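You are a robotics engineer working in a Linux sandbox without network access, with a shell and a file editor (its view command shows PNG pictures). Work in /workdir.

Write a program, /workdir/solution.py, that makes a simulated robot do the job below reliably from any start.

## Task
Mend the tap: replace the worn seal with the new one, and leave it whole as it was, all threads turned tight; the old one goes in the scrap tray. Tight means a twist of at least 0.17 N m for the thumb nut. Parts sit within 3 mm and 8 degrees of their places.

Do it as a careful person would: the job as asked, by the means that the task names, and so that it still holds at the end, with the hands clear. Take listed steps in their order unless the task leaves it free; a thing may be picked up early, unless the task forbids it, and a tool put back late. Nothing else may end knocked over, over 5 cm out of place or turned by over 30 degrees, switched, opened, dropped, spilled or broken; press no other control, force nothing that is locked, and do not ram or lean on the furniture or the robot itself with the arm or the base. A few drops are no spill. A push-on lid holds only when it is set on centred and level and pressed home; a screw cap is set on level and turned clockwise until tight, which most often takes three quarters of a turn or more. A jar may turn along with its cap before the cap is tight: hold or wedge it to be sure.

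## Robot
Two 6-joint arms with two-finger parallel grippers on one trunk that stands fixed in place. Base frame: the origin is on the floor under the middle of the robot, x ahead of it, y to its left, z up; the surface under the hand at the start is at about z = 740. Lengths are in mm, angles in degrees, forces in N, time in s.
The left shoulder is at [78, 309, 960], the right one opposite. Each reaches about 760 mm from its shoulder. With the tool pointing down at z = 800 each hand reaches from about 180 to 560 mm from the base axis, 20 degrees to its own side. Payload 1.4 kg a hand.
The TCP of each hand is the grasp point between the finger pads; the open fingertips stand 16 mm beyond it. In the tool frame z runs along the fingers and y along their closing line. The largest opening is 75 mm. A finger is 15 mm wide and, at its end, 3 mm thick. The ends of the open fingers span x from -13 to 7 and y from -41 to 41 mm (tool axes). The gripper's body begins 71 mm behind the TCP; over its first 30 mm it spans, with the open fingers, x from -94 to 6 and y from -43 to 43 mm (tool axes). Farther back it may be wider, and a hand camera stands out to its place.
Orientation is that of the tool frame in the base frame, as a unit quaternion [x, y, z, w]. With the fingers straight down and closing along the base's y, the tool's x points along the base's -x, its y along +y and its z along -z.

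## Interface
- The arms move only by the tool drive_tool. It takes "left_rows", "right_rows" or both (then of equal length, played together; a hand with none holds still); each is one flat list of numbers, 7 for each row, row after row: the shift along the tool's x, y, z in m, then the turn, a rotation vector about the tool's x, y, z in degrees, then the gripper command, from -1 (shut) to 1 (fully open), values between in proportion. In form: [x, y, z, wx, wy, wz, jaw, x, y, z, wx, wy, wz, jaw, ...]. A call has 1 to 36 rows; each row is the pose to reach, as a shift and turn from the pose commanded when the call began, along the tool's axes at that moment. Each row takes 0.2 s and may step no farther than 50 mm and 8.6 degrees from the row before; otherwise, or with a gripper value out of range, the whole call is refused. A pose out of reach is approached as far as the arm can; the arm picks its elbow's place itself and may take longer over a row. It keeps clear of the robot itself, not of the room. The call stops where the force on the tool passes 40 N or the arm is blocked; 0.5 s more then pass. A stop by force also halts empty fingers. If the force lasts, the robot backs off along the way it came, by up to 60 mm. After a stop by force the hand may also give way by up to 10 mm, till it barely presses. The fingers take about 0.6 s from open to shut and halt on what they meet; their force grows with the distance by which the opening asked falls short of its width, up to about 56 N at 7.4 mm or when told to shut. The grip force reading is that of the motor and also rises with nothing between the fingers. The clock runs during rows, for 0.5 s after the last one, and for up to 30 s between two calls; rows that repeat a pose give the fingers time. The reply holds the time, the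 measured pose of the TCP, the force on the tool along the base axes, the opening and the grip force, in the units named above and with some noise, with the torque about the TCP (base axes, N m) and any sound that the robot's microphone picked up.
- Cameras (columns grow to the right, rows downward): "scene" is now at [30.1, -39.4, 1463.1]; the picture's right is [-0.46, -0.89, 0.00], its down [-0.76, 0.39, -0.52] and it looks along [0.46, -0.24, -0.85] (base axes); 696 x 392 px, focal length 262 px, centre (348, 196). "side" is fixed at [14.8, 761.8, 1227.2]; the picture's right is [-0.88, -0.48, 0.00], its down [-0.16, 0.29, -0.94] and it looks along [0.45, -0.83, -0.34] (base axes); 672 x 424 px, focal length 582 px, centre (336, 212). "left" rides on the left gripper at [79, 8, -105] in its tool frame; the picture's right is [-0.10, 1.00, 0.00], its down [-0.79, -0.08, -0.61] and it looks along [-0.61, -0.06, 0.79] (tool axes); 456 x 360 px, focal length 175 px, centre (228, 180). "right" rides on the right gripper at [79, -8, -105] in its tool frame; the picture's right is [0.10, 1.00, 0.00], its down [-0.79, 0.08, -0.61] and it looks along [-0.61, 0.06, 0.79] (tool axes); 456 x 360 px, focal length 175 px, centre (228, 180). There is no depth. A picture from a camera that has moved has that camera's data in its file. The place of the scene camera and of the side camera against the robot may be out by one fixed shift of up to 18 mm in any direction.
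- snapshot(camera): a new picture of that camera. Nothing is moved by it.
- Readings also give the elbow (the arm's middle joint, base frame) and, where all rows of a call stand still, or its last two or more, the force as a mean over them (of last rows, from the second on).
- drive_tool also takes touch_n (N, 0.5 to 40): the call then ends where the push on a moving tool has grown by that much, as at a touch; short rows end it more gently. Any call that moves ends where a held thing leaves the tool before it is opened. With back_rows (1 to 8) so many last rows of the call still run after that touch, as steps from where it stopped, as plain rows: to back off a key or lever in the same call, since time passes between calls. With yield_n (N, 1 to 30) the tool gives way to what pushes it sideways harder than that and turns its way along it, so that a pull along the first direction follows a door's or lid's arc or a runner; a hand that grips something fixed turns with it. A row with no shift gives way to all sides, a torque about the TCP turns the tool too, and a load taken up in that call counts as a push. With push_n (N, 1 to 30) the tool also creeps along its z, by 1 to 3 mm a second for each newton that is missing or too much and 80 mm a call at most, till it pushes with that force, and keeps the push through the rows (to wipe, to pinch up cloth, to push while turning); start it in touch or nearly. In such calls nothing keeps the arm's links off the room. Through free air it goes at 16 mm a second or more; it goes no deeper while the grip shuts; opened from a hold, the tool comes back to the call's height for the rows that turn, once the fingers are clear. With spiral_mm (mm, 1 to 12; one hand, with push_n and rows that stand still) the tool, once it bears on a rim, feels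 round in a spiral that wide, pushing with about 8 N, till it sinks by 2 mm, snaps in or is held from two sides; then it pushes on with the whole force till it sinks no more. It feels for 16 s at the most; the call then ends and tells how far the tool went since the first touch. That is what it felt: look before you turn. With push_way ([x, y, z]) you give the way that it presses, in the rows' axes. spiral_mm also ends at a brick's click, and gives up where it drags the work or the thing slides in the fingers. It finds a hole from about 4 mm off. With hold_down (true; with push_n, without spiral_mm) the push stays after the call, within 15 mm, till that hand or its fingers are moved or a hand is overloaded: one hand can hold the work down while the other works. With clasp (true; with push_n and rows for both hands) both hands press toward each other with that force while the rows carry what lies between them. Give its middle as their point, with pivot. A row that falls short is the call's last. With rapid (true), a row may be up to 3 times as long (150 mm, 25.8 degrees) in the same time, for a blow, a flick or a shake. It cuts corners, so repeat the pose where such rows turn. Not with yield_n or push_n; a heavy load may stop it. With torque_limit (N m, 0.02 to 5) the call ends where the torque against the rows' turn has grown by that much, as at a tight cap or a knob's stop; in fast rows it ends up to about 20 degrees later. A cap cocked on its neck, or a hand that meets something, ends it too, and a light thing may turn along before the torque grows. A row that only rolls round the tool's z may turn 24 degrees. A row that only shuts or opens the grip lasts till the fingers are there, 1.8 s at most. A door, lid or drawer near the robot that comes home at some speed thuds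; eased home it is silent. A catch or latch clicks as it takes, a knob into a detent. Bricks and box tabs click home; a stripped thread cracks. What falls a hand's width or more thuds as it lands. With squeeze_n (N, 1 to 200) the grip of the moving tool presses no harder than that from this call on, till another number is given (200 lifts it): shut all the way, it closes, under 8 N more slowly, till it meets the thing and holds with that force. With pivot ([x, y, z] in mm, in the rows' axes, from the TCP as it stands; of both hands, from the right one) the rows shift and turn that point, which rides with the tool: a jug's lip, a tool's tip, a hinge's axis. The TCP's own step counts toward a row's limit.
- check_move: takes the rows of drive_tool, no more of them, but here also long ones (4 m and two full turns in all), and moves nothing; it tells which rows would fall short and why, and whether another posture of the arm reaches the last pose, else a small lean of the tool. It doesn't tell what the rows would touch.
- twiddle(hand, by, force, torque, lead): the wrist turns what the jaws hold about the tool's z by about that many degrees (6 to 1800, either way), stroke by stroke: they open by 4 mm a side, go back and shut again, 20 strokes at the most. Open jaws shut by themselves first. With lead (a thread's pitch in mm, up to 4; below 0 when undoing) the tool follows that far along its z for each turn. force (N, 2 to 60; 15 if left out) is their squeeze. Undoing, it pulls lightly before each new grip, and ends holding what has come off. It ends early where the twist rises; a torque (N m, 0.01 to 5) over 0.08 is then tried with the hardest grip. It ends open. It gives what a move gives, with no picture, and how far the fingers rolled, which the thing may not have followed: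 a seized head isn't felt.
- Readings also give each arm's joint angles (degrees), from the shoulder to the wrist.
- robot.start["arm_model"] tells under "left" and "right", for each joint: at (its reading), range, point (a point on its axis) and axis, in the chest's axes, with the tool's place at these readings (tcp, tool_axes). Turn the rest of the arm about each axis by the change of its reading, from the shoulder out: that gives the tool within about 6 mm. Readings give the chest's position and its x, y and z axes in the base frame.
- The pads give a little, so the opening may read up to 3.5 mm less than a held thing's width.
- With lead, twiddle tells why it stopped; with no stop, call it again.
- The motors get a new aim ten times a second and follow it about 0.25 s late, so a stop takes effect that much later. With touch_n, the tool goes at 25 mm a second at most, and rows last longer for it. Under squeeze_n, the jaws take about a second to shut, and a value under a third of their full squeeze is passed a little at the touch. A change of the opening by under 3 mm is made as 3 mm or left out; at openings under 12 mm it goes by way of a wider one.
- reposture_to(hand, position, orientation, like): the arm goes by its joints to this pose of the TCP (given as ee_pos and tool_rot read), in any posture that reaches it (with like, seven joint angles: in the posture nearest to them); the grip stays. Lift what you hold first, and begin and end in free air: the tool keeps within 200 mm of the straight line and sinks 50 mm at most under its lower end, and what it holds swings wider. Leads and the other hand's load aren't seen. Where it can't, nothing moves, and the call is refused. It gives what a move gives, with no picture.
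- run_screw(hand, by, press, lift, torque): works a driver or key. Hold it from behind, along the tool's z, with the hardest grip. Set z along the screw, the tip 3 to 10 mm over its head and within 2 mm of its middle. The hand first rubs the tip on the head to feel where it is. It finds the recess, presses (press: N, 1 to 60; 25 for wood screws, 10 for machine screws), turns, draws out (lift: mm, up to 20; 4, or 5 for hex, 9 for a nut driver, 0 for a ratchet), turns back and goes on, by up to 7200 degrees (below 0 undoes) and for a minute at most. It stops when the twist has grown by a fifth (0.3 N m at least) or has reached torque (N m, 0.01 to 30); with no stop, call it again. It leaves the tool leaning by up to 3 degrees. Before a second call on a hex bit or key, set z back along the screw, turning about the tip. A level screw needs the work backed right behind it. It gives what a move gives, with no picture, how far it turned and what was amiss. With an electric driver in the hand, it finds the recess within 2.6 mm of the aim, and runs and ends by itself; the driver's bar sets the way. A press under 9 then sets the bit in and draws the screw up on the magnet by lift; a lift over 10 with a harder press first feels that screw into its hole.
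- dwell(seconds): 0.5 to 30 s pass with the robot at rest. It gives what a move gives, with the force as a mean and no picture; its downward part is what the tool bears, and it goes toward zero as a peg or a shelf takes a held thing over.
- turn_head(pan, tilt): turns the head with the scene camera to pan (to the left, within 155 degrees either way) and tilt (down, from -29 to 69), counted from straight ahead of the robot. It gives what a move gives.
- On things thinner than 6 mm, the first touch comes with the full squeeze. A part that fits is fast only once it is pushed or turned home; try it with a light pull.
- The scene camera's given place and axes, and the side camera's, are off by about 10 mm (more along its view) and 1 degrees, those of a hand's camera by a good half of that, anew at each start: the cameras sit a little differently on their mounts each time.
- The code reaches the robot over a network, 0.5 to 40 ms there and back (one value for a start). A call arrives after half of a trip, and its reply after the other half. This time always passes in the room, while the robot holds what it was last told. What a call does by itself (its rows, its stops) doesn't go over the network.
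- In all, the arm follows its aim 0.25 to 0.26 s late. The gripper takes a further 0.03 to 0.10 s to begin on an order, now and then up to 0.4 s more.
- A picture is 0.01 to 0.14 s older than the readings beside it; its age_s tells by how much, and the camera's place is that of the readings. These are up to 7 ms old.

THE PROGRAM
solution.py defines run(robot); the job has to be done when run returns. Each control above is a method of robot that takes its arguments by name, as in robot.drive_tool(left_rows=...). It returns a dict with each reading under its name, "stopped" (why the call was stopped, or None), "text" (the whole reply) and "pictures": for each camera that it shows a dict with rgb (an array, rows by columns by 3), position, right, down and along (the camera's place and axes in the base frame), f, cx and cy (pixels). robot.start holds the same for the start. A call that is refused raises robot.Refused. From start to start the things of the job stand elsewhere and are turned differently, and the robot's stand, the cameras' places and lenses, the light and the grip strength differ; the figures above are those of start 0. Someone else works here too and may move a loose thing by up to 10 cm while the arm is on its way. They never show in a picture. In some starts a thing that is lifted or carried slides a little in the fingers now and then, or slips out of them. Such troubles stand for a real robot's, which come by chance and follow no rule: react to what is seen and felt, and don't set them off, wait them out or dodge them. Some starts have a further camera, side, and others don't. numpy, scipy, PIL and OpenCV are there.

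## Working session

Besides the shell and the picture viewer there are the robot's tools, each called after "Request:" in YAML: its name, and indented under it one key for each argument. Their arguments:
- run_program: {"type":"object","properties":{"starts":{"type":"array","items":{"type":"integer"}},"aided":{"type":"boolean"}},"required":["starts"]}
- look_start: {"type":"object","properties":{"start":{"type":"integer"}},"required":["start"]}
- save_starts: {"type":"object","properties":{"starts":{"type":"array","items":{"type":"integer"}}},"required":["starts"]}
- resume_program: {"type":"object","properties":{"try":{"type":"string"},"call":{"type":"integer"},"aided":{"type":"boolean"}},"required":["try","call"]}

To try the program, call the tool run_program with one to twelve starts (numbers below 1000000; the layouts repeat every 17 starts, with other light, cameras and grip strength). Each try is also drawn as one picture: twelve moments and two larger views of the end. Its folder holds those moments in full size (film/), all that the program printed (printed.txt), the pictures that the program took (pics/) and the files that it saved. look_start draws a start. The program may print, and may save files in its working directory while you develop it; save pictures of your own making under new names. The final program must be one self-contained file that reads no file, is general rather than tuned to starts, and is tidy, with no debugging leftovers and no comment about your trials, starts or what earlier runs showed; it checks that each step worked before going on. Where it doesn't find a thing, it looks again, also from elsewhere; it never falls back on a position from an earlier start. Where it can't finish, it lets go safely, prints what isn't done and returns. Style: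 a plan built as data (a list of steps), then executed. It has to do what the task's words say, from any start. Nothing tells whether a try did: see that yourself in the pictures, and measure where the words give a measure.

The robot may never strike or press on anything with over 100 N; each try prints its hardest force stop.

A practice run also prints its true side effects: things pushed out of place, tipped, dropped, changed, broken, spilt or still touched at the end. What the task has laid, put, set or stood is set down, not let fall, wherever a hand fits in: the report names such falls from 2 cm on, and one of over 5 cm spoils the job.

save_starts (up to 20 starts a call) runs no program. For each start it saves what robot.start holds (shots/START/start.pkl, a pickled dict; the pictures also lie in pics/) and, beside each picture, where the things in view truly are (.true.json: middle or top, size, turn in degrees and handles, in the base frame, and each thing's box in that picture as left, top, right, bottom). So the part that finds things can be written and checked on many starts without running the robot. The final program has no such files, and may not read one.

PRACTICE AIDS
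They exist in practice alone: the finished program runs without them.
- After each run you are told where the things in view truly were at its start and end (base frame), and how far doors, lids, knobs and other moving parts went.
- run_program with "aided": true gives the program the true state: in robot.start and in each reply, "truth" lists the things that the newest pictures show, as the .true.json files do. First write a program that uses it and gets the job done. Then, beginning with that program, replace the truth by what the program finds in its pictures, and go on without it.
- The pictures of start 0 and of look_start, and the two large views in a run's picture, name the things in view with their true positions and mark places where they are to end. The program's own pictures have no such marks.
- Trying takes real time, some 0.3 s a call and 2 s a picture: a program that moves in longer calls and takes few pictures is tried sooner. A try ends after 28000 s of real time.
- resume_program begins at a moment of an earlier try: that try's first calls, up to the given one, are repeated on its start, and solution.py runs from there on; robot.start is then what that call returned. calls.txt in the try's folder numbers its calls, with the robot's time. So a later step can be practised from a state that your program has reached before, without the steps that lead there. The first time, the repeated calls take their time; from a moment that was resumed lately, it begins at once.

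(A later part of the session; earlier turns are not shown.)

```bash
cd /workdir; cat src/a_geo.py src/b_shapes.py
```

```text
"""Mend the filling tap: strip it down to the seal, swap the seal, build it up again and tighten it.

Lengths are in mm and angles in degrees. The work is planned in the stand's frame: its origin lies on the
board under the middle of the tap, z is up, the studs stand along y and the lever is on the side of -x.
The arms are soft and misread their place, so every pose that matters comes from the hand cameras, by
fitting the edges of simple solids to the pictures.
"""
import itertools
from dataclasses import dataclass

import cv2
import numpy as np
from scipy.ndimage import gaussian_filter1d
from scipy.spatial.transform import Rotation


class Trouble(Exception):
    """A step did not work."""


# ---------------------------------------------------------------- poses

UP = np.array([0.0, 0.0, 1.0])


def pose(p=(0, 0, 0), R=None):
    T = np.eye(4)
    T[:3, 3] = p
    if R is not None:
        T[:3, :3] = R
    return T


def inv(T):
    return pose(-T[:3, :3].T @ T[:3, 3], T[:3, :3].T)


def apply(T, P):
    return np.asarray(P, float) @ T[:3, :3].T + T[:3, 3]


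def rot(v):
    return cv2.Rodrigues(np.radians(np.asarray(v, float)))[0]


def rotvec(R):
    return Rotation.from_matrix(R[:3, :3]).as_rotvec(degrees=True)


def nudge(T, d, about=None):
    """T turned by d[3:] about a point and shifted by d[:3], all in the outer frame."""
    about = T[:3, 3] if about is None else np.asarray(about, float)
    R = rot(d[3:])
    return pose(R @ (T[:3, 3] - about) + about + d[:3], R @ T[:3, :3])


def gap(A, B):
    """The nudge that takes B to A."""
    return np.r_[A[:3, 3] - B[:3, 3], rotvec(A[:3, :3] @ B[:3, :3].T)]


def between(poses, step, turn):
    """Poses along straight lines from the first of them through the others, in steps no longer than these."""
    for A, B in zip(poses, poses[1:]):
        d = gap(B, A)
        pieces = int(max(norm(d[:3]) / step, norm(d[3:]) / turn)) + 1
        yield from (nudge(A, d * (k + 1) / pieces) for k in range(pieces))


def raised(T, dz):
    return pose(T[:3, 3] + dz * UP, T[:3, :3])


def flat(x, y, z=0.0, yaw=0.0):
    return pose((x, y, z), rot(yaw * UP))


def yaw_of(T):
    return np.degrees(np.arctan2(-T[0, 1], T[1, 1]))


def lean_of(T):
    return np.degrees(np.arccos(np.clip(T[2, 2], -1, 1)))


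def hand_pose(point, yaw, tilt):
    """The fingers down at a point, closing level, reaching out by tilt toward the heading yaw."""
    return pose(point, rot(yaw * UP) @ rot((0, 180 - tilt, 0)))


def wrapped(angle):
    return (angle + 180) % 360 - 180


def both(R):
    """A turn of axes, for shifts and turns alike."""
    return np.kron(np.eye(2), R[:3, :3])


def norm(v):
    return np.linalg.norm(v, axis=-1)


# ---------------------------------------------------------------- shapes

def oblong(hx, hy, r=0.0, at=(0, 0), n=5):
    corners = np.array([(1, 1), (-1, 1), (-1, -1), (1, -1)], float)
    if r == 0:
        return corners * (hx, hy) + at
    arcs = np.radians(90 * np.arange(4)[:, None] + np.linspace(0, 90, n))
    rounded = (corners * (hx - r, hy - r))[:, None] + r * np.stack([np.cos(arcs), np.sin(arcs)], -1)
    return rounded.reshape(-1, 2) + at


def disc(r, at=(0, 0), n=32):
    a = np.arange(n) * 2 * np.pi / n
    return np.c_[np.cos(a), np.sin(a)] * r * (0.5 + 0.5 / np.cos(np.pi / n)) + at


class Solid:
    """A convex prism or frustum. cue tells how its outline looks in a picture, crease how its inner edges do."""

    def __init__(self, outline, z0, z1, cue=None, crease=None, top=None, T=None, step=3.0, foot=True, rim=True,
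                 name=''):
        self.cue, self.crease, self.name = cue, crease, name
        n = len(outline)
        lo = np.c_[outline, np.full(n, z0)]
        hi = np.c_[outline if top is None else top, np.full(n, z1)]
        after = np.roll(np.arange(n), -1)
        sides = np.cross(lo[after] - lo, hi - lo)
        normals = np.vstack([sides / norm(sides)[:, None], UP, -UP])
        anchors = np.vstack([lo, hi[0], lo[0]])
        edges = [(hi[i], hi[after[i]], i, n) for i in range(n) if rim]
        edges += [(lo[i], lo[after[i]], i, n + 1) for i in range(n) if foot]
        edges += [(lo[i], hi[i], (i - 1) % n, i) for i in range(n) if z1 - z0 > 3]
        points, tangents, faces = [], [], []
        for a, b, face, other in edges:
            k = max(1, round(norm(b - a) / step))
            points.append(a + (b - a) * ((np.arange(k) + 0.5) / k)[:, None])
            tangents += [(b - a) / norm(b - a)] * k
            faces += [(face, other)] * k
        T = np.eye(4) if T is None else T
        self.points, self.corners = apply(T, np.vstack(points)), apply(T, np.vstack([lo, hi]))
        self.tangents, self.normals = np.array(tangents) @ T[:3, :3].T, normals @ T[:3, :3].T
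        self.faces = np.array(faces)
        self.offsets = (self.normals * apply(T, anchors)).sum(1)
        self.sharp = (self.normals[self.faces[:, 0]] * self.normals[self.faces[:, 1]]).sum(1) < 0.6
        self.middle = self.corners.mean(0)
        self.radius = norm(self.corners - self.middle).max()

    def hides(self, eye, P, margin=-0.3):
        """Which of the points P lie behind this solid, grown by margin, as seen from eye."""
        hidden = np.zeros(len(P), bool)
        rays = P - eye
        near = norm(np.cross(rays, self.middle - eye)) < (self.radius + 3 + margin) * norm(rays)
        slope = rays[near] @ self.normals.T
        with np.errstate(divide='ignore', invalid='ignore'):
            t = (self.offsets + margin - self.normals @ eye) / slope
        enter, leave = np.where(slope < 0, t, -np.inf).max(1), np.where(slope > 0, t, np.inf).min(1)
        hidden[near] = (enter < leave) & (enter < 1) & (leave > 0)
        return hidden

    def distance(self, P):
        return (P @ self.normals.T - self.offsets).max(1)


def spot(r, z, cue, at=(0, 0), name=''):
    """A round mark or opening in a top face."""
    return Solid(disc(r, at, 24), z - 0.1, z + 0.01, cue, foot=False, name=name)


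STUDS = [(0, 46.0), (0, -46.0)]
STUD_TOP = 104.0
SIDEWAYS = pose(R=rot((0, -90, 0)))

BOARD = [Solid(oblong(130, 350), -12, 0, 'green', step=10, name='board')]
STAND = [
    Solid(oblong(55.2, 75.2, 3.5, n=3), 2.8, 16, 'on green', name='base'),
    Solid(oblong(5, 40.4, at=(-43.1, 0)), 17.9, 18, 'light', 'light', foot=False, name='label'),
    Solid(disc(16), 16, 36),
    Solid(oblong(23.2, 56.2, 8), 36, 46.1, 'any', 'any', name='low'),
    Solid(disc(21.5), 46, 48),
    *(Solid(disc(2.8, at, 12), 48, STUD_TOP, 'any', foot=False, name='stud') for at in STUDS),
]
TRAY = [Solid(oblong(40.9, 49.9, 9), 0, 27.5, 'red', top=oblong(45.5, 54.5, 9), name='tray')]
NUT = [Solid(disc(7, n=12), 0, 5), Solid(disc(12.2), 5, 16, 'any', rim=False, name='knurl'),
       spot(12.1, 16, 'brass', name='top'), spot(3, 16, 'dark', name='spot')]
FLANGE = [
    Solid(oblong(23.2, 56.2, 8), 0.7, 9.7, 'any', 'any', name='plate'),
    Solid(disc(14), 9, 14, 'any', foot=False, name='collar'),
    Solid(disc(9), 14, 58, 'any', foot=False, name='nozzle'),
    *(spot(3.1, 9.7, 'dark', at, name='hole') for at in STUDS),
]
BODY = [
    Solid(disc(23.5), 0, 34.4, 'any', 'any', foot=False, name='cyl'),
    spot(7.1, 34.4, 'dark', name='bore'),
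    Solid(disc(7, (18.5, 0), 12), 20, 28.5, T=SIDEWAYS),
    Solid(disc(5.5, (18.5, 0), 6), 28.5, 34.5, T=SIDEWAYS),
    Solid(oblong(1, 19, at=(-29.5, -11)), 11.5, 25.9, 'any', name='arm'),
    Solid(oblong(2.8, 29.1, at=(-29.5, -58.4)), 10.8, 26.8, 'red', name='lever'),
    *(Solid(oblong(9, 16.5, 4, at=(0, y), n=3), 9.6, 25.7, 'any', 'any', name='ear') for y in (39.7, -39.7)),
    *(Solid(disc(7, at, 20), 0, 34.3, 'any', 'any', foot=False, name='sleeve') for at in STUDS),
    *(spot(3.6, 34.3, 'dark', at, name='hole') for at in STUDS),
]
NEW_SEAL = [Solid(disc(18.1), 0, 11.6, 'any', 'any', name='ring'), spot(9.5, 11.6, 'any', name='bore')]
WORN_SEAL = [Solid(disc(18.1), 0, 11.6, 'brass', 'any', foot=False, name='ring'), spot(9.5, 11.6, 'any', name='bore')]

# The hand's frame has the tool's axes and lies at the middle of the pads' ends, a little past the TCP.
PADS = pose((-4, 0, 9))
# Sections of a finger in the tool's frame: z, back x, front x, thickness.
FINGER = [(16, -7.5, 2.9, 2.5), (8, -15.3, 3.0, 4.2), (-2, -22.8, 3.2, 5.7), (-14, -30.1, 3.3, 8.5),
          (-30, -38.8, 3.5, 15.3), (-50, -70.0, 3.8, 23.4), (-66, -90.0, 4.0, 30.0)]
FINGERTIP = 17.5  # how far past the TCP a finger touches


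def fingers(opening):
    solids = []
    for side in (1, -1):
        cuts = [oblong((front - back) / 2, t / 2, at=((front + back) / 2, side * (opening + t) / 2))
                for _, back, front, t in FINGER]
        for i in range(len(FINGER) - 1):
            solids.append(Solid(cuts[i + 1], FINGER[i + 1][0], FINGER[i][0], 'dark' if i < 4 else None, top=cuts[i],
                                T=inv(PADS), step=1.5, foot=False, rim=i == 0))
    return solids + [Solid(oblong(52, 62, at=(-44, 0)), -130, -58, T=inv(PADS), step=15)]


def hand_cloud(opening):
    """Points all over the fingers, the front of the gripper and the camera, in the hand's frame."""
    sections = np.array(FINGER[::-1])
    points = []
    for z in np.linspace(-66, FINGERTIP, 22):
        back, front, t = (np.interp(z, sections[:, 0], column) for column in sections[:, 1:].T)
        points += [(x, side * (opening / 2 + y), z) for x in np.linspace(back, front, int((front - back) / 6) + 2)
                   for y in (0, t / 2, t) for side in (1, -1)]
    points += itertools.product(range(-96, 9, 8), range(-64, 65, 8), [-68])
    points += itertools.product(range(55, 112, 8), range(-32, 33, 8), range(-135, -86, 12))
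    return apply(inv(PADS), points)


class Relief:
    """The height of what stands on the board, with each thing grown sideways by a margin."""

    def __init__(self, parts, margin):
        self.height = np.zeros((400, 600), np.float32)
        blocks = [apply(part.pose, solid.corners) for part in parts for solid in part.solids]
        for corners in sorted(blocks, key=lambda c: c[:, 2].max()):
            cv2.fillConvexPoly(self.height, cv2.convexHull(self.cells(corners)[:, ::-1].copy()), corners[:, 2].max())
        self.height = cv2.dilate(self.height, cv2.getStructuringElement(cv2.MORPH_ELLIPSE, (margin + 1,) * 2))

    def cells(self, P):
        size = np.array(self.height.shape)
        return np.clip(np.rint(P[:, :2] / 2 + size // 2), 0, size - 1).astype(np.int32)

    def under(self, P):
        return self.height[tuple(self.cells(P).T)]

    def room(self, P):
        return (P[:, 2] - self.under(P)).min()
```

```bash
cd /workdir; cat src/c_vision.py
```

```text
# ---------------------------------------------------------------- pictures

# Weights of red, green and blue that fall from the inside of an outline to its outside.
CUES = {'green': (-0.5, 1, -0.5), 'on green': (0.5, -1, 0.5), 'red': (1, -0.7, -0.3), 'brass': (0.8, 0.1, -0.9),
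        'light': (0.4, 0.3, 0.3), 'dark': (-0.4, -0.3, -0.3)}


class Picture:
    def __init__(self, data):
        self.rgb = np.asarray(data['rgb'])
        self.image = self.rgb.astype(np.float32)
        self.focal = float(data['f'])
        self.centre = np.array([data['cx'], data['cy']], float) - 0.5
        axes = np.column_stack([data['right'], data['down'], data['along']])
        self.read = pose(data['position'], Rotation.from_matrix(axes).as_matrix())
        self.size = np.array(self.rgb.shape[1::-1])

    def project(self, P):
        return self.focal * P[..., :2] / np.maximum(P[..., 2:], 1e-3) + self.centre

    def ray(self, uv):
        uv = np.asarray(uv, float)
        return np.concatenate([(uv - self.centre) / self.focal, np.ones(uv.shape[:-1] + (1,))], -1)

    def shows(self, P, margin=3):
        uv = self.project(P)
        return (P[..., 2] > 25) & (uv > margin).all(-1) & (uv < self.size - 1 - margin).all(-1)

    def sample(self, uv):
        uv = uv.astype(np.float32)
        return cv2.remap(self.image, uv[..., 0], uv[..., 1], cv2.INTER_CUBIC, borderMode=cv2.BORDER_REPLICATE)


def unhidden(P, groups, margin):
    """Which points of the camera's frame no solid hides; groups holds (solids, pose in the camera's frame)."""
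    free = np.ones(len(P), bool)
    for solids, T in groups:
        back = inv(T)
        local = apply(back, P)
        for solid in solids:
            free[free] = ~solid.hides(back[:3, 3], local[free], margin)
    return free


def outline(pic, solids, T, others=()):
    """The edge points that a thing at T in the camera's frame shows, with their outward normals in the picture."""
    eye = inv(T)[:3, 3]
    points, tangents, middles, cues, who = [], [], [], [], []
    for solid in solids:
        front = (solid.normals @ eye > solid.offsets)[solid.faces]
        for chosen, cue in ((front[:, 0] != front[:, 1], solid.cue), (front.all(1) & solid.sharp, solid.crease)):
            if cue:
                points.append(solid.points[chosen])
                tangents.append(solid.tangents[chosen])
                middles.append(np.tile(solid.middle, (chosen.sum(), 1)))
                cues += [cue] * chosen.sum()
                who += [solid.name] * chosen.sum()
    points = np.vstack(points)
    P = apply(T, points)
    seen = pic.shows(P)
    seen[seen] = unhidden(P[seen], [(solids, T)], -0.3)
    seen[seen] = unhidden(P[seen], others, 0.8)
    planes = np.cross(P, np.vstack(tangents) @ T[:3, :3].T)
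    planes *= -np.sign((planes * apply(T, np.vstack(middles))).sum(1))[:, None]
    edges = dict(point=points, uv=pic.project(P), cue=np.array(cues), who=np.array(who),
                 normal=planes[:, :2] / np.maximum(norm(planes[:, :2]), 1e-9)[:, None])
    return {key: value[seen] for key, value in edges.items()}


def seek(pic, edges, reach):
    """How far along each normal the likeliest edge lies, in pixels, and how clear it is (0 to 1)."""
    t = np.arange(-reach - 2, reach + 2.01, 0.5)
    line = edges['uv'][:, None] + edges['normal'][:, None] * t[:, None]
    along = (edges['normal'][:, ::-1] * (1, -1))[:, None]
    profile = sum(pic.sample(line + k * along) for k in (-1, 0, 1)) / 3
    fall = -2 * gaussian_filter1d(profile, 1.3, axis=1, order=1)
    strength = norm(fall) / 1.7
    for cue, weights in CUES.items():
        strength[edges['cue'] == cue] = fall[edges['cue'] == cue] @ weights
    strength = strength[:, 3:-3] / np.sqrt(np.maximum(profile.mean((1, 2)), 25) / 100)[:, None]
    t, mid = t[4:-4], strength[:, 1:-1]
    peak = (mid >= strength[:, :-2]) & (mid > strength[:, 2:]) & (mid > 2)
    merit = np.where(peak, np.sqrt(np.abs(mid)) * np.exp(-0.5 * (t / (0.8 * reach)) ** 2), 0)
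    best, rows = merit.argmax(1), np.arange(len(merit))
    a, b, c = (strength[rows, best + k] for k in range(3))
    found = merit.max(1) > 0
    offset = t[best] + 0.25 * (a - c) / np.minimum(a - 2 * b + c, -1e-6)
    return np.where(found, offset, 0), np.where(found, np.minimum(b / 8, 1), 0)


def sensitivity(pic, P, normals, about):
    """How far each edge point moves along its normal for a nudge about a point."""
    g = np.c_[normals, -(normals * P[:, :2]).sum(1) / P[:, 2]] * (pic.focal / P[:, 2:])
    return np.c_[g, np.radians(np.cross(P - about, g))]


class Fit:
    """The pose of a thing in a camera's frame, from its edges and from a guess with the covariance spread.

    Nudges are taken about the thing's origin. score is the share of its visible edges that were found.
    """

    def __init__(self, pic, solids, guess, spread, others=(), start=np.zeros(6)):
        self.T, self.score, self.gain = nudge(guess, start), 0.0, np.zeros((6, 6))
        edges = outline(pic, solids, self.T, others)
        self.count = len(edges['uv'])
        if self.count < 8:
            return
        J = sensitivity(pic, apply(guess, edges['point']), edges['normal'], guess[:3, 3])
        doubt = (1.2 if start.any() else 3) * np.sqrt(np.percentile((J @ spread * J).sum(1), 80))
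        belief = np.linalg.inv(spread)
        for reach in [r for r in (30, 22, 16, 11, 8, 6, 4) if r < doubt] + [3, 3, 2, 2]:
            edges = outline(pic, solids, self.T, others)
            coloured = edges['cue'] != 'any'
            if reach > 5 and coloured.sum() > 20:
                edges = {key: value[coloured] for key, value in edges.items()}
            if len(edges['uv']) < 8:
                self.score = 0.0
                return
            offset, clear = seek(pic, edges, reach)
            goal = edges['uv'] + edges['normal'] * offset[:, None]
            for scale in reach * np.array([0.5, 0.35, 0.25, 0.25]):
                P = apply(self.T, edges['point'])
                miss = ((goal - pic.project(P)) * edges['normal']).sum(1)
                J = sensitivity(pic, P, edges['normal'], self.T[:3, 3])
                weight = 0.25 * clear / (scale * (1 + (miss / scale) ** 2)) ** 2
                self.gain = J.T @ (J * weight[:, None])
                pull = J.T @ (weight * miss) + belief @ gap(guess, self.T)
                self.T = nudge(self.T, np.linalg.solve(self.gain + belief, pull))
            self.score = np.mean((clear > 0.3) & (np.abs(miss) < 0.8))
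            self.count = len(miss)


def best_fit(pic, solids, guess, spread, others=()):
    """The best of the fits that begin at the guess and round it, since a fit may halt at the wrong edges."""
    best = Fit(pic, solids, guess, spread, others)
    variances, axes = np.linalg.eigh(spread[:3, :3])
    for variance, axis, far in [(v, a, far) for v, a in zip(variances, axes.T) for far in (1.5, -1.5) if v > 1]:
        if best.score < 0.88:
            fit = Fit(pic, solids, guess, spread, others, far * spread[:, :3] @ axis / np.sqrt(variance))
            best = fit if fit.score > best.score + 0.02 and fit.count > 0.7 * best.count else best
    return best


def spread_of(sigmas, axes):
    """The covariance of a nudge with these errors along and about the given axes."""
    return both(axes) @ np.diag(np.square(sigmas)) @ both(axes).T
```

```bash
cd /workdir; cat src/d_arm.py
```

```text
# ---------------------------------------------------------------- arms

PLAY = np.array([0.18, 0.08, 0.03, 0.02, 0.07, 0.07])  # how far each link trails its motor's reading
FRICTION = np.array([0.32, 1.15, 0.75, 0.65, 0.6, 0.55]) + PLAY  # how far each link trails its command
SLIP = np.array([0.12, 0.16, 0.2, 0.2, 0.12, 0.15])  # how unevenly each joint comes to rest
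STIFFNESS = np.array([80.0, 50, 100, 9.5, 8.5, 10])  # N m a radian
LAG = np.array([0, 0, 0, 0.6, 0.6, 0.6])  # by how many rows the wrist follows later than the arm
SHOULDER = np.eye(6)[1]
WIDEST = 75.0


class Arm:
    """One arm: its kinematics, and moves in the board's frame that lead each joint by its friction."""

    def __init__(self, rig, side, index):
        start = rig.robot.start
        model = start['arm_model'][side]
        chest = pose(start['chest position'], np.transpose(start['chest axes']))
        self.rig, self.robot, self.side = rig, rig.robot, side
        self.sign = 1 if side == 'left' else -1
        self.errors = slice(6 * index, 6 * index + 6)
        self.used = [i for i, (low, high) in enumerate(model['range']) if high > low]
        self.zero = np.array(model['at'])[self.used]
        self.limits = np.array(model['range'])[self.used]
        self.pivots = apply(chest, np.array(model['point'])[self.used])
        axes = np.array(model['axis'])[self.used] @ chest[:3, :3].T
        self.axes = axes / norm(axes)[:, None]
        tool_axes = Rotation.from_matrix(np.transpose(model['tool_axes'])).as_matrix()
        self.home = chest @ pose(model['tcp'], tool_axes) @ PADS
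        self.q, self.slack = np.array(start[side + '_joint angles'], float)[self.used], np.zeros(6)
        self.note(start)
        self.command = self.forward(self.q)[0]
        self.mount_read = inv(Picture(start['pictures'][side]).read) @ self.forward(self.q)[0]
        self.mount, self.mount_score = self.mount_read, 0.0
        self.trail = np.c_[np.zeros(6), FRICTION, np.ones(6)]  # each joint's sag, friction and give under load
        self.trail_spread = np.array([np.diag([0.4, 0.25 * f, 0.25]) ** 2 for f in FRICTION])
        self.way, self.turned = np.zeros(6), self.q
        self.load = 0.0
        self.jaw = WIDEST
        self.travel = np.zeros(6)

    # ---- kinematics in the base frame

    def forward(self, q):
        """The hand's pose at these joint angles, and its nudge for a degree of each joint."""
        T, axes, pivots = np.eye(4), [], []
        for axis, pivot, angle in zip(self.axes, self.pivots, q - self.zero):
            axes.append(T[:3, :3] @ axis)
            pivots.append(apply(T, pivot))
            R = rot(axis * angle)
            T = T @ pose(pivot - R @ pivot, R)
        T = T @ self.home
        return T, np.c_[np.radians(np.cross(axes, T[:3, 3] - pivots)), axes].T

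    def inverse(self, goal, q):
        """The joint angles near q that reach the goal, or None."""
        for _ in range(40):
            T, J = self.forward(q)
            miss = gap(goal, T)
            if norm(miss) < 0.02:
                inside = (q > self.limits[:, 0] + 3) & (q < self.limits[:, 1] - 3)
                return q if inside.all() and q[2] > 22 else None
            step = np.linalg.solve(J.T @ J + 1e-3 * np.eye(6), J.T @ miss)
            q = q + step * min(1, 15 / np.abs(step).max())
        return None

    def read(self, motors):
        self.q = np.clip(self.q, motors - PLAY, motors + PLAY)
        self.slack = self.q - motors

    def note(self, reply):
        q = np.array(reply[self.side + '_joint angles'], float)[self.used]
        T, J = self.forward(q)
        tcp = (T @ inv(PADS))[:3, 3]
        fine = J[:3].T @ np.linalg.solve(J[:3] @ J[:3].T + 10 * np.eye(3), reply[self.side + '_ee_pos'] - tcp)
        self.read(q + fine)
        self.opening = float(reply[self.side + '_opening'])
        self.force = np.array(reply[self.side + '_force'], float)
        self.torque = np.array(reply[self.side + '_torque'], float)

    # ---- poses in the board's frame

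    @property
    def error(self):
        return self.rig.state[self.errors]

    def pose_at(self, q):
        return inv(self.rig.board) @ self.forward(q + self.error)[0]

    @property
    def pose(self):
        return self.pose_at(self.q)

    def joints(self, T, near=None):
        """The readings at which the hand truly is at T, or None."""
        near = np.array([-self.heading(T), 35, 80, 35, 90, 0]) if near is None else near + self.error
        q = self.inverse(self.rig.board @ T, near)
        return None if q is None else q - self.error

    def reaches(self, *poses):
        """Whether the hand gets to all these poses with the elbow well bent."""
        return all(q is not None and q[2] > 38 for q in map(self.joints, poses))

    def offset(self, T):
        return T[:2, 3] - apply(inv(self.rig.board), self.pivots[0])[:2]

    def heading(self, T):
        """The direction from the arm's base to a pose."""
        return np.degrees(np.arctan2(*self.offset(T)[::-1]))

    # ---- moves

    def burden(self, q, way):
        """For each joint, what its sag, its friction and its give are multiplied by."""
        levers = np.degrees(self.forward(q)[1][2]) / 1000
        strain = 1 + SHOULDER * 1.5 * (np.abs(levers) - 0.45)
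        return np.c_[np.ones(6), way * strain, np.degrees(levers * self.load / STIFFNESS)]

    def drive(self, q, way):
        """The command that draws the joints to q, each coming this way."""
        return q + (self.burden(q, way) * self.trail).sum(1)

    def learn(self, command, moved):
        """Improve what is known of the joints from where they came to rest in free air, or stuck."""
        surprise = np.clip(command - self.drive(self.q, self.way), -1, 1)
        stuck = ~moved & (surprise * self.way > 0.2)
        self.trail_spread[stuck, 0, 0] += 0.3 * surprise[stuck] ** 2
        for j in np.flatnonzero(moved | stuck):
            h, P = self.burden(self.q, self.way)[j], self.trail_spread[j]
            gain = P @ h / (h @ P @ h + SLIP[j] ** 2)
            self.trail[j] += gain * surprise[j]
            P -= np.outer(gain, h @ P)

    def send(self, commands, jaws, **options):
        """Play joint commands with these openings as rows."""
        rows, last, pace = [], self.command, 3 if options.get('rapid') else 1
        for q, jaw in zip(commands, jaws):
            T = self.forward(q)[0]
            d = gap(T, last)
            pieces = int(max(norm(d[:3]) / 46, norm(d[3:]) / 8.5) / pace) + 1
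            rows += [(nudge(last, d * (k + 1) / pieces), jaw) for k in range(pieces)]
            last = T
        for first in range(0, len(rows), 36):
            frame, numbers = PADS @ inv(self.command), []
            for T, jaw in rows[first:first + 36]:
                step = frame @ T @ inv(PADS)
                numbers += [*(step[:3, 3] / 1000), *rotvec(step), 2 * jaw / WIDEST - 1]
            before = self.q
            reply = self.robot.drive_tool(**{self.side + '_rows': [float(x) for x in numbers]}, **options)
            self.note(reply)
            self.command, self.jaw = T, jaw
            self.travel += np.abs(self.q - before)
            self.trail_spread[:, 0, 0] += np.minimum(0.004 * norm(self.q - before), 0.25) ** 2
            if reply['stopped']:
                self.way = np.zeros(6)
                self.command = self.forward(self.q - self.slack)[0]
                self.trail_spread[:, 0, 0] += 1
                raise Trouble(f"the {self.side} hand was stopped: {reply['stopped']}")

    def reset(self, T):
        """Go by the joints to a pose in the base frame; from then on the commanded pose is known."""
        tcp = T @ inv(PADS)
        like = np.zeros(7)
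        like[self.used] = self.q
        self.note(self.robot.reposture_to(hand=self.side, position=tcp[:3, 3].tolist(), like=like.tolist(),
                                          orientation=Rotation.from_matrix(tcp[:3, :3]).as_quat().tolist()))
        self.command, self.way = T, np.zeros(6)

    def route(self, poses, step, turn, since):
        """Joint angles along straight lines through the poses."""
        path, q = [], since
        for T in between([self.pose_at(since), *poses], step, turn):
            q = self.joints(T, q)
            if q is None:
                raise Trouble(f'the {self.side} hand cannot reach its goal')
            path.append(q)
        return path

    def lead(self, path, since):
        """The commands that draw the joints along a path against friction and lag, and then hold its end."""
        commands, at, around = [], since, [since, *path, path[-1]]
        for last, q, coming in zip(around, path, around[2:]):
            moves = np.abs(q - at) > 0.15
            way = np.where(moves, np.sign(q - at), self.way)
            self.turned = np.where(way != self.way, at, self.turned)
            self.way, at = way, np.where(moves, q, at)
            commands.append(self.drive(q, way) + LAG * (coming - last) / 2)
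        return commands + [self.drive(path[-1], self.way)]

    def move(self, *poses, step=25.0, turn=5.0, jaw=None, free=True):
        """Move through the poses, pausing at each; free tells that the hand ends in free air."""
        before, since, commands = self.q, self.q, []
        for path in self.legs(poses, step, turn):
            commands += self.lead(path, since)
            since = path[-1]
        commands.append(commands[-1])
        self.send(commands, [self.jaw if jaw is None else jaw] * len(commands))
        self.q = self.q - (self.way != 0) * (self.slack + self.way * PLAY)
        if free:
            self.learn(commands[-1], ((self.q - self.turned) * self.way > 0.4) & (np.abs(self.q - before) > 0.4))

    def legs(self, poses, step, turn):
        paths = []
        for T in poses:
            paths.append(self.route([T], step, turn, paths[-1][-1] if paths else self.q))
        return paths

    def swung(self, T, rise):
        """Where the hand gets from T when the shoulder alone lifts it by rise."""
        q = self.joints(T, self.q)
        if q is None:
            raise Trouble(f'the {self.side} hand cannot reach its goal')
        return self.pose_at(q + SHOULDER * rise / self.forward(q)[1][2, 1])

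    def dip(self, depth):
        """Lower the hand by the shoulder alone, which keeps it on a known line."""
        self.way = SHOULDER.copy()
        fall = -SHOULDER * depth / self.forward(self.q)[1][2, 1]
        self.send([self.drive(self.q + share * fall, self.way) for share in (0.25, 0.5, 0.75, 1, 1)], [self.jaw] * 5)

    def grip(self, jaw, **options):
        """Set the fingers while the joints rest in the middle of their friction."""
        self.way = np.zeros(6)
        self.send([self.drive(self.q, 0)] * 3, [self.jaw, jaw, jaw], **options)

    def settle(self, goal, within, height, yaw=2.0, point=(0, 0, 0), tries=6):
        """Bring a point of the hand to where it is at the goal, moving as few joints as will do."""
        scale = 1 / np.array([within, within, height, 1.2, 1.2, yaw])
        offset = pose(point)
        urge = np.zeros(6)
        for _ in range(tries):
            miss = gap(goal @ offset, self.pose @ offset) * scale
            if max(norm(miss[:2]), abs(miss[2]), norm(miss[3:5]), abs(miss[5])) < 1:
                return True
            J = both(inv(self.rig.board)) @ self.forward(self.q + self.error)[1]
            J[:3] += np.radians(np.cross(J[3:].T, self.pose[:3, :3] @ offset[:3, 3])).T
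            J *= scale[:, None]
            choices = []
            for joints in map(list, itertools.chain(*(itertools.combinations(range(6), n) for n in range(1, 7)))):
                step = np.zeros(6)
                step[joints] = np.linalg.lstsq(J[:, joints], miss, rcond=None)[0]
                cost = norm(miss - J @ step) ** 2 + np.sum((J * SLIP)[:, joints] ** 2)
                choices.append((cost, tuple(step)))
            step = np.array(min(choices)[1])
            before, way = self.q, np.sign(step)
            urge = np.where(way == self.way, urge, 0)
            self.way, self.turned = way, before
            command = self.drive(self.q + step + way * urge, way)
            self.send([command] * 3, [self.jaw] * 3)
            moved = (self.q - before) * way
            self.learn(command, moved > 0.25)
            urge = np.where((way != 0) & (moved < 0.08), urge + 0.2, 0)
        return False
```

```bash
cd /workdir; cat src/e_rig.py
```

```text
# ---------------------------------------------------------------- what is known

@dataclass
class Kind:
    """How a sort of thing looks and how it is taken."""
    solids: list
    size: float  # its footprint in square mm
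    turns: int  # after how many degrees it looks the same again; 0 if it is round
    tint: str = None  # the colour of its top
    point: tuple = (0, 0, 0)  # the point of it that comes between the pads
    pad: tuple = (0, 0, 0)  # the point of the hand that comes there
    floor: float = 0  # how far the fingertips stay above its underside
    sides: tuple = None  # the only headings from which it can be taken
    width: float = 0
    gape: float = 0
    squeeze: float = 200
    weight: float = 0
    parking: tuple = (-80, 130)  # where it is best put aside, on the left half of the board

    @property
    def height(self):
        return max(solid.corners[:, 2].max() for solid in self.solids)

    def hold(self, yaw, tilt):
        """The hand's pose in the thing's frame."""
        hand = hand_pose(self.point, yaw, tilt) @ inv(pose(self.pad))
        lowest = apply(hand @ inv(PADS), [(x, 0, FINGERTIP) for x in FINGER[0][1:3]])[:, 2].min()
        return raised(hand, max(0, self.floor - lowest))


SEAL_GRIP = dict(pad=(1.7, 0, 7), floor=4.5, width=36, gape=52, squeeze=40)
KINDS = {
    'stand': Kind(STAND, 16500, 360),
    'tray': Kind(TRAY, 9000, 180),
    'nut': Kind(NUT, 450, 0, 'brass', (0, 0, 11), floor=2.5, width=24, gape=42, squeeze=45, weight=0.4, parking=(-90, 175)),
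    'flange': Kind(FLANGE, 5000, 180, None, (0, 0, 38), width=18, gape=42, weight=3.0, parking=(75, 140)),
    'body': Kind(BODY, 3200, 360, None, (-5.5, 0, 18), sides=(90, -90), width=58, gape=WIDEST, weight=3.6, parking=(0, 145)),
    'new seal': Kind(NEW_SEAL, 750, 0, 'white', **SEAL_GRIP),
    'worn seal': Kind(WORN_SEAL, 750, 0, 'brass', **SEAL_GRIP),
}


class Part:
    """A loose thing. Its place is its pose in the frame of its holder: a hand, the stand or (None) the board.

    home is its pose in the whole tap, entry the height at which it meets the studs or its seat.
    """

    def __init__(self, name, kind, place, holder=None, home=None, entry=None):
        self.name, self.kind, self.solids = name, KINDS[kind], KINDS[kind].solids
        self.place, self.holder, self.home, self.entry = place, holder, home, entry

    @property
    def pose(self):
        return self.place if self.holder is None else self.holder.pose @ self.place

    def put(self, T, holder):
        self.place, self.holder = T if holder is None else inv(holder.pose) @ T, holder


class Rig:
    """The arms, the parts, and a Kalman filter over the joints' reading errors, the board and the stand."""

    BOARD_AT, STAND_AT = slice(12, 16), slice(16, 19)

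    def __init__(self, robot):
        self.robot = robot
        self.state = np.zeros(19)
        self.spread = np.diag(np.square(np.r_[np.tile([1.0, 2, 3, 3, 2, 2], 2), 12, 12, 10, 2, 1, 1, 0.5]))
        self.left, self.right = Arm(self, 'left', 0), Arm(self, 'right', 1)
        self.stand = Part('stand', 'stand', np.eye(4))
        parts = [self.stand, Part('tray', 'tray', flat(0, -265)),
                 Part('new seal', 'new seal', None, None, flat(0, 0, 46), 48.5)]
        parts += [Part(name, kind, home, self.stand, home, entry) for name, kind, home, entry in [
            ('worn seal', 'worn seal', flat(0, 0, 46), 48.5), ('body', 'body', flat(0, 0, 50), STUD_TOP),
            ('flange', 'flange', flat(0, 0, 84), STUD_TOP), ('left nut', 'nut', flat(*STUDS[0], 93), STUD_TOP),
            ('right nut', 'nut', flat(*STUDS[1], 93), STUD_TOP)]]
        self.parts = {part.name: part for part in parts}

    def believe(self, state):
        self.state = state
        x, y, yaw = state[self.STAND_AT]
        self.stand.place = flat(x, y, 0, yaw)

    @property
    def board(self):
        return flat(*self.state[self.BOARD_AT])

    def view(self, arm):
        """The board's pose in the frame of a hand's camera."""
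        return arm.mount @ inv(arm.pose)

    def others(self, *but):
        return [part for part in self.parts.values() if part not in but and part.place is not None]

    def things(self, view, *but):
        """What may hide something in a picture."""
        return ([(part.solids, view @ part.pose) for part in self.others(*but)]
                + [(fingers(arm.opening), view @ arm.pose) for arm in (self.left, self.right)])

    def snapshot(self, camera):
        return Picture(self.robot.snapshot(camera=camera)['pictures'][camera])

    def sight(self, pic, arm, part):
        """Correct the filter by the edges of the stand or (None) of the board."""
        def expected():
            return self.view(arm) if part is None else self.view(arm) @ part.pose

        guess, state, J = expected(), self.state, np.zeros((6, 19))
        for i in [*range(19)[arm.errors], *range(12, 19)]:
            self.believe(state + 0.01 * np.eye(19)[i])
            J[:, i] = gap(expected(), guess) / 0.01
        self.believe(state)
        spread = J @ self.spread @ J.T + np.diag([0.01] * 3 + [0.001] * 3)
        fit = best_fit(pic, BOARD if part is None else part.solids, guess, spread, self.things(self.view(arm), part))
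        if fit.score > 0.5:
            kalman = self.spread @ J.T @ np.linalg.inv(spread)
            for _ in range(3):
                self.believe(self.state + kalman @ gap(fit.T, expected()))
            after = np.linalg.inv(np.linalg.inv(spread) + 0.3 * fit.gain)
            self.spread = self.spread - kalman @ (spread - after) @ kalman.T
        return fit

    def look(self, arm):
        """Take a picture with a hand's camera and learn from it where the hand truly is."""
        pic = self.snapshot(arm.side)
        arm.read(arm.inverse(pic.read @ arm.mount_read, arm.q))
        drift = np.minimum(0.03 * arm.travel, 0.8) + 0.1 * np.minimum(arm.travel + 0.5, 1.2)
        arm.travel = np.zeros(6)
        state, spread, trials = self.state, self.spread, []
        for doubt, shove, cost in (0, 0.1, 0), (0.7, 0.1, 0.02), (0.7, 5, 0.06):
            self.believe(state)
            self.spread = spread.copy()
            self.spread[arm.errors, arm.errors] += np.diag((doubt + drift) ** 2)
            self.spread[self.STAND_AT, self.STAND_AT] += np.diag([1, 1, 0.25]) * shove ** 2
            fits = [self.sight(pic, arm, part) for part in (None, self.stand)]
            score = sum(fit.score * fit.count for fit in fits) / max(sum(fit.count for fit in fits), 1)
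            trials.append((score - cost, self.state, self.spread, fits))
            if score > 0.82:
                break
        pic.score, state, self.spread, pic.fits = max(trials, key=lambda trial: trial[0])
        self.believe(state)
        return pic

    def calibrate(self, arm, pic):
        """Find where the wide open fingers are in the camera's frame; gives the score."""
        spread = spread_of([3, 3, 3, 0.4, 0.4, 0.4], np.eye(3))
        shifts = itertools.product((0, -8, 8), (0, -6, 6), (0, -10, 10))
        fits = [Fit(pic, fingers(WIDEST), pose(shift) @ arm.mount_read, spread) for shift in shifts]
        best = max(fits, key=lambda fit: fit.score)
        best = Fit(pic, fingers(WIDEST), pose(best.T[:3, 3], arm.mount_read[:3, :3]), spread)
        if best.score > arm.mount_score - 0.05:
            arm.mount, arm.mount_score = best.T, best.score
            arm.travel += 10
        return best.score

    def locate(self, part, pic, view, guess, spread, method=best_fit):
        """Fit a part near a guess with this covariance, both in the board's frame; gives its pose and the score."""
        fit = method(pic, part.solids, view @ guess, both(view) @ spread @ both(view).T, self.things(view, part))
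        T = inv(view) @ fit.T
        return T, fit.score * min(fit.count / 20, 1) * tinted(pic, part, fit.T)

    def patches(self, pic, view, *but):
        """Where the board is seen covered by something that is not known: the middle and the area of each patch."""
        grid = np.stack(np.mgrid[-126:127:3, -345:346:3, 0:1], -1)[:, :, 0].astype(float)
        P = apply(view, grid.reshape(-1, 3))
        seen = pic.shows(P)
        seen[seen] = unhidden(P[seen], self.things(view, *but), 1 + 1.5 * norm(view[:3, 3]) / pic.focal)
        if seen.sum() < 500:
            return []
        green = greenness(pic.sample(pic.project(P).reshape(*grid.shape[:2], 2)))
        seen = seen.reshape(green.shape)
        count, labels = cv2.connectedComponents(np.uint8(seen & (green < 0.5 * np.median(green[seen]))))
        return [(grid[labels == k].mean(0), 9 * (labels == k).sum()) for k in range(1, count)]

    def search(self, part, pic, view):
        """Look all over the board for a part; gives its likeliest pose and the score."""
        kind, eye = part.kind, inv(view)[:3, 3]
        riders = [other for other in self.others() if other.holder is part]
        best = None, 0.0
        for middle, area in self.patches(pic, view, part, *riders):
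            if 0.3 * kind.size < area < 12 * kind.size:
                x, y, _ = middle + (eye - middle) * 0.4 * min(kind.height, 30) / eye[2]
                doubt = 0.12 * np.sqrt(area) + 2
                spread = np.diag(np.square([doubt, doubt, 1, 0.2, 0.2, 12 if kind.turns else 0.01]))
                for yaw in range(0, kind.turns or 1, 30):
                    best = max(best, self.locate(part, pic, view, flat(x, y, 0, yaw), spread, Fit), key=lambda b: b[1])
        return best


def greenness(rgb):
    return np.log((np.maximum(rgb[..., 1], 0) + 6) / (np.maximum(rgb[..., 0], 0) + 6))


def tinted(pic, part, T):
    """Whether the top of a round part at T in the camera's frame has its colour."""
    if part.kind.tint is None:
        return True
    ring = np.c_[disc(0.38 * part.kind.width), np.full(32, part.kind.height)]
    red, green, blue = np.median(pic.sample(pic.project(apply(T, ring))[None])[0], 0)
    return (red > 1.35 * blue) == (part.kind.tint == 'brass') and red > 0.75 * green and red > 35
```

```bash
cd /workdir; cat src/f_hands.py
```

```text
# ---------------------------------------------------------------- taking and putting

CARRY = 118.0  # the height at which a part clears the studs


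class Lost(Trouble):
    """A part is not where it was believed to be."""


class Hands(Rig):
    """Finding, taking, carrying and setting down."""

    # ---- finding

    def resting(self, arm):
        return hand_pose((290, arm.sign * 380, 970), 0, 10)

    def rest(self, arm):
        self.travel(arm, inv(self.board) @ self.resting(arm))

    def overview(self, pan=0, tilt=50):
        """A picture of the head camera, and the board's pose in that camera's frame."""
        self.robot.turn_head(pan=pan, tilt=tilt)
        pic = self.snapshot('scene')
        rows, columns = np.nonzero((greenness(pic.image) > 0.25) & (pic.image[..., 1] > 1.1 * pic.image[..., 2]))
        rays = pic.ray(np.c_[columns, rows]) @ pic.read[:3, :3].T
        P = pic.read[:2, 3] + rays[:, :2] * (BENCH - pic.read[2, 3]) / np.minimum(rays[:, 2:], -0.01)
        P = P[(P[:, 0] > 100) & (norm(P) < 1000)]
        if len(P) < 3000:
            raise Trouble('the board is not in sight')
        P = P[(np.abs(P - np.median(P, 0)) < (220, 520)).all(1)]
        view = inv(pic.read) @ flat(*np.percentile(P, (1, 99), 0).mean(0), BENCH)
        fit = Fit(pic, BOARD, view, spread_of([20, 30, 12, 1, 1, 3], view))
        if fit.score < 0.5:
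            raise Trouble('the board is not recognised')
        return pic, fit.T

    def settle_down(self, part, T):
        """Believe that a part stands level on the board at T."""
        if part is self.stand:
            self.state[self.STAND_AT] = *T[:2, 3], yaw_of(T)
            self.spread[self.STAND_AT] = self.spread[:, self.STAND_AT] = 0
            self.spread[self.STAND_AT, self.STAND_AT] = np.diag([25, 25, 9])
            self.believe(self.state)
        else:
            part.put(flat(*T[:2, 3], 0, yaw_of(T)), None)

    def seek(self, part):
        """Look for a part all over the board: with the head, then with each hand from several places."""
        for arm in (self.left, self.right):
            self.rest(arm)
        T, score = self.search(part, *self.overview())
        if score > 0.6:
            return self.settle_down(part, T)
        for arm in (self.left, self.right):
            for x, y, yaw in ((-70, 190, 0), (-60, 150, -55), (-70, 270, 0), (-90, 40, 0)):
                hand = hand_pose((x, arm.sign * y, 170), arm.sign * yaw, 15)
                if arm.reaches(hand):
                    self.travel(arm, hand, WIDEST)
                    T, score = self.search(part, self.look(arm), self.view(arm))
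                    if score > 0.6:
                        return self.settle_down(part, T)
            self.rest(arm)
        raise Trouble(f'the {part.name} is nowhere to be seen')

    def observe(self, part, arm, doubt):
        """Look at a part that is not in the hand; gives how far it is from where it was believed to be."""
        pic, before = self.look(arm), part.pose
        if pic.score < 0.45:
            raise Lost(self.stand)
        if part.holder is not None:
            doubt = min(doubt, 0.7)
        spread = np.diag(np.square([doubt, doubt, 0.6, 0.2, 0.2, doubt if part.kind.turns else 0.01]))
        T, score = self.locate(part, pic, self.view(arm), before, spread)
        if score < 0.55 and part.holder is None:
            T, score = self.search(part, pic, self.view(arm))
            if score < 0.6:
                raise Lost(part)
        if score >= 0.55:
            part.put(flat(*T[:3, 3], yaw_of(T)), part.holder)
        return norm(gap(part.pose, before)[[0, 1, 5]])

    def inspect(self, part, slide=2.0, z=None):
        """See how a part lies in the fingers; z is the height of its underside, where it rests on something."""
        arm = part.holder
        self.check_hold(part)
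        pic = self.look(arm)
        for doubt in (slide, 6.0):
            spread = spread_of([doubt, 0.7, doubt, 0.8, 1.5 * doubt, 0.8], arm.pose)
            spread[5, 5] += doubt ** 2 if part.kind.turns else 0
            lever = np.eye(6)
            lever[:3, 3:] = np.radians(np.cross(np.eye(3), part.pose[:3, 3] - arm.pose[:3, 3])).T
            spread, guess = lever @ spread @ lever.T, part.pose
            if z is not None:
                gain = spread[2] / (spread[2, 2] + 0.1)
                guess, spread = nudge(guess, gain * (z - guess[2, 3])), spread - np.outer(gain, spread[2])
            T, score = self.locate(part, pic, self.view(arm), guess, spread)
            if score > 0.65:
                part.put(T, arm)
                return True
        return False

    def check_hold(self, part):
        if part.holder.opening < part.kind.width - 8:
            raise Lost(part)

    # ---- planning

    def holds(self, part, arms, tilts):
        """The ways to take a part where it is, the easiest first: an arm, and its hand's pose in the part's frame."""
        T, kind, options = part.pose, part.kind, []
        relief, cloud = Relief(self.others(part), 6), hand_cloud(kind.gape)
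        for arm in arms:
            ahead = arm.heading(T) - yaw_of(T)
            for yaw, tilt in itertools.product(kind.sides or ahead + np.arange(-75, 76, 15), tilts):
                effort = abs(tilt - 20) / 10 + abs(wrapped(yaw - ahead)) / 40 + norm(arm.offset(T)) / 40
                options.append((effort, arm, kind.hold(yaw, tilt)))
        for _, arm, hold in sorted(options, key=lambda option: option[0]):
            if self.workable(arm, T, hold, relief, cloud):
                yield arm, hold

    def workable(self, arm, T, hold, relief, cloud):
        """Whether the open hand has room round a part at T, and reaches it there and high above it."""
        hand = T @ hold
        return (abs(wrapped(yaw_of(hand) - arm.heading(hand))) < 100 and relief.room(apply(hand, cloud)) > 0.5
                and arm.reaches(hand, raised(hand, CARRY - T[2, 3])))

    def spots(self, part, near):
        """Free places on the board for a part, the best first."""
        points = np.vstack([solid.points[::4] for solid in part.solids])
        tight, wide = (Relief(self.others(part), margin) for margin in (18, 40))
        options = []
        for x, y in itertools.product(range(-90, 91, 15), range(-315, 316, 15)):
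            for yaw in (0, 90, -90) if part.kind.turns else (0,):
                P = apply(flat(x, y, 0, yaw), points)
                if (np.abs(P[:, :2]) < (112, 332)).all() and not tight.under(P).any():
                    crowding = 120 * np.mean(wide.under(P) > 0)
                    options.append((norm(np.subtract((x, y), near)) + crowding + abs(yaw) / 3, (x, y, 0, yaw)))
        return [flat(*spot) for _, spot in sorted(options)]

    def plan(self, part, goals, arms=None, tilts=range(10, 41, 5), into=None):
        """An arm, a hold and a goal for moving a part, or None; goals(arm) gives the poses to choose from."""
        relief, cloud = Relief(self.others(part, into), 6), hand_cloud(part.kind.gape)
        for arm, hold in itertools.islice(self.holds(part, arms or (self.left, self.right), tilts), 40):
            for goal in goals(arm):
                swing = arm.heading(goal) - yaw_of(goal @ hold)
                for yaw in [0] if part.kind.turns or into is self.stand else swing + np.array([0, 25, -25, 50, -50]):
                    if self.workable(arm, goal @ flat(0, 0, 0, yaw), hold, relief, cloud):
                        return arm, hold, goal @ flat(0, 0, 0, yaw)
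        return None

    # ---- moving

    def load_of(self, arm):
        return next((part for part in self.parts.values() if part.holder is arm), None)

    def travel(self, arm, goal, jaw=None):
        """Go up, across and down to a pose, high enough to clear all that stands on the board."""
        start, load = arm.pose, self.load_of(arm)
        if norm(gap(goal, start)) < 15 and jaw is None:
            return arm.move(goal, step=8)
        cloud = np.vstack([hand_cloud(max(arm.opening, jaw or 0))]
                          + [apply(load.place, solid.points) for solid in (load.solids if load else [])])
        aside = hand_pose((-90, arm.sign * 150, 0), -20 * arm.sign, 25)
        for margin, vias in itertools.product((12, 6), ([], [aside])):
            relief = Relief(self.others(load), margin)
            for z in np.arange(min(start[2, 3], goal[2, 3]), 240, 10):
                way = [raised(T, max(0, z - T[2, 3])) for T in (start, *vias, goal)]
                if all(relief.room(apply(T, cloud)) > 0.7 * margin for T in [way[0], *between(way, 10, 5)]):
                    try:
                        arm.legs([*way, goal], 25, 10)
                    except Trouble:
                        break
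                    if z > start[2, 3] + 1:
                        arm.move(way[0], step=15)
                    return arm.move(*way[1:], *[goal][:int(z > goal[2, 3] + 1)], jaw=jaw)
        raise Trouble(f'the {arm.side} hand finds no free way')

    def call_up(self, arm):
        """Send the other hand out of the way."""
        other = self.right if arm is self.left else self.left
        if norm(gap(self.board @ other.pose, self.resting(other))[:3]) > 50:
            self.rest(other)

    def take(self, part, arm, hold):
        """Take hold of a part and lift it free; gives False, with nothing touched, if it is found to have moved."""
        kind = part.kind
        self.call_up(arm)
        self.travel(arm, raised(part.pose @ hold, kind.height - hold[2, 3] + 28), kind.gape)
        if self.observe(part, arm, 6) > 15:
            return False
        arm.move(raised(part.pose @ hold, kind.height - hold[2, 3] + 14), step=10)
        if self.observe(part, arm, 2) > 8:
            return False
        arm.settle(raised(part.pose @ hold, kind.height - hold[2, 3] + 14), 2.5, 3)
        arm.move(raised(part.pose @ hold, 4), step=6, free=False)
        if self.observe(part, arm, 2) > 8:
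            return False
        arm.settle(arm.swung(part.pose @ hold, 4), 1.0, 1.5)
        arm.settle(part.pose @ hold, 1.5, 0.9, tries=3)
        arm.grip(0, squeeze_n=kind.squeeze)
        if abs(arm.opening - kind.width + 2) > 5:
            raise Trouble(f'the fingers missed the {part.name}')
        mounted, z = part.holder is self.stand, part.pose[2, 3]
        part.put(part.pose, arm)
        part.place[1, 3] -= apply(part.place, kind.point)[1]
        self.inspect(part, 1.5, z)
        self.lift(part, part.entry + 10 if mounted else z + 20)
        return True

    def lift(self, part, z):
        """Draw a held part straight up to a height, pulling harder while it stays."""
        arm = part.holder
        goal = raised(arm.pose, z - part.pose[2, 3])
        for pull in (0, 2, 4, 7, 10):
            arm.load = part.kind.weight + pull
            arm.move(goal, step=4, free=False)
            self.check_hold(part)
            if part.pose[2, 3] > z - 7:
                arm.load = part.kind.weight
                return arm.move(raised(goal, 4), step=4)
        raise Trouble(f'the {part.name} does not come free')

    def release(self, part, holder, jaw=None):
        """Let go of a part where it rests, and rise off it."""
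        arm = part.holder
        arm.load = 0.0
        arm.grip(jaw or part.kind.gape)
        part.put(flat(*part.pose[:3, 3], yaw_of(part.pose)), holder)
        arm.move(raised(arm.pose, part.pose[2, 3] + part.kind.height + 18 - arm.pose[2, 3]), step=8)

    def set_down(self, part, goal):
        """Carry a held part to a level pose, lower it till it rests and let go."""
        arm = part.holder
        self.inspect(part)
        self.travel(arm, raised(goal, 20) @ inv(part.place))
        self.inspect(part)
        arm.move(raised(goal, 5) @ inv(part.place), step=5, free=False)
        arm.load = 0.0
        arm.move(raised(goal, -2.5) @ inv(part.place), step=2.5, free=False)
        self.check_hold(part)
        self.release(part, None)
        part.place[2, 3] = goal[2, 3]
```

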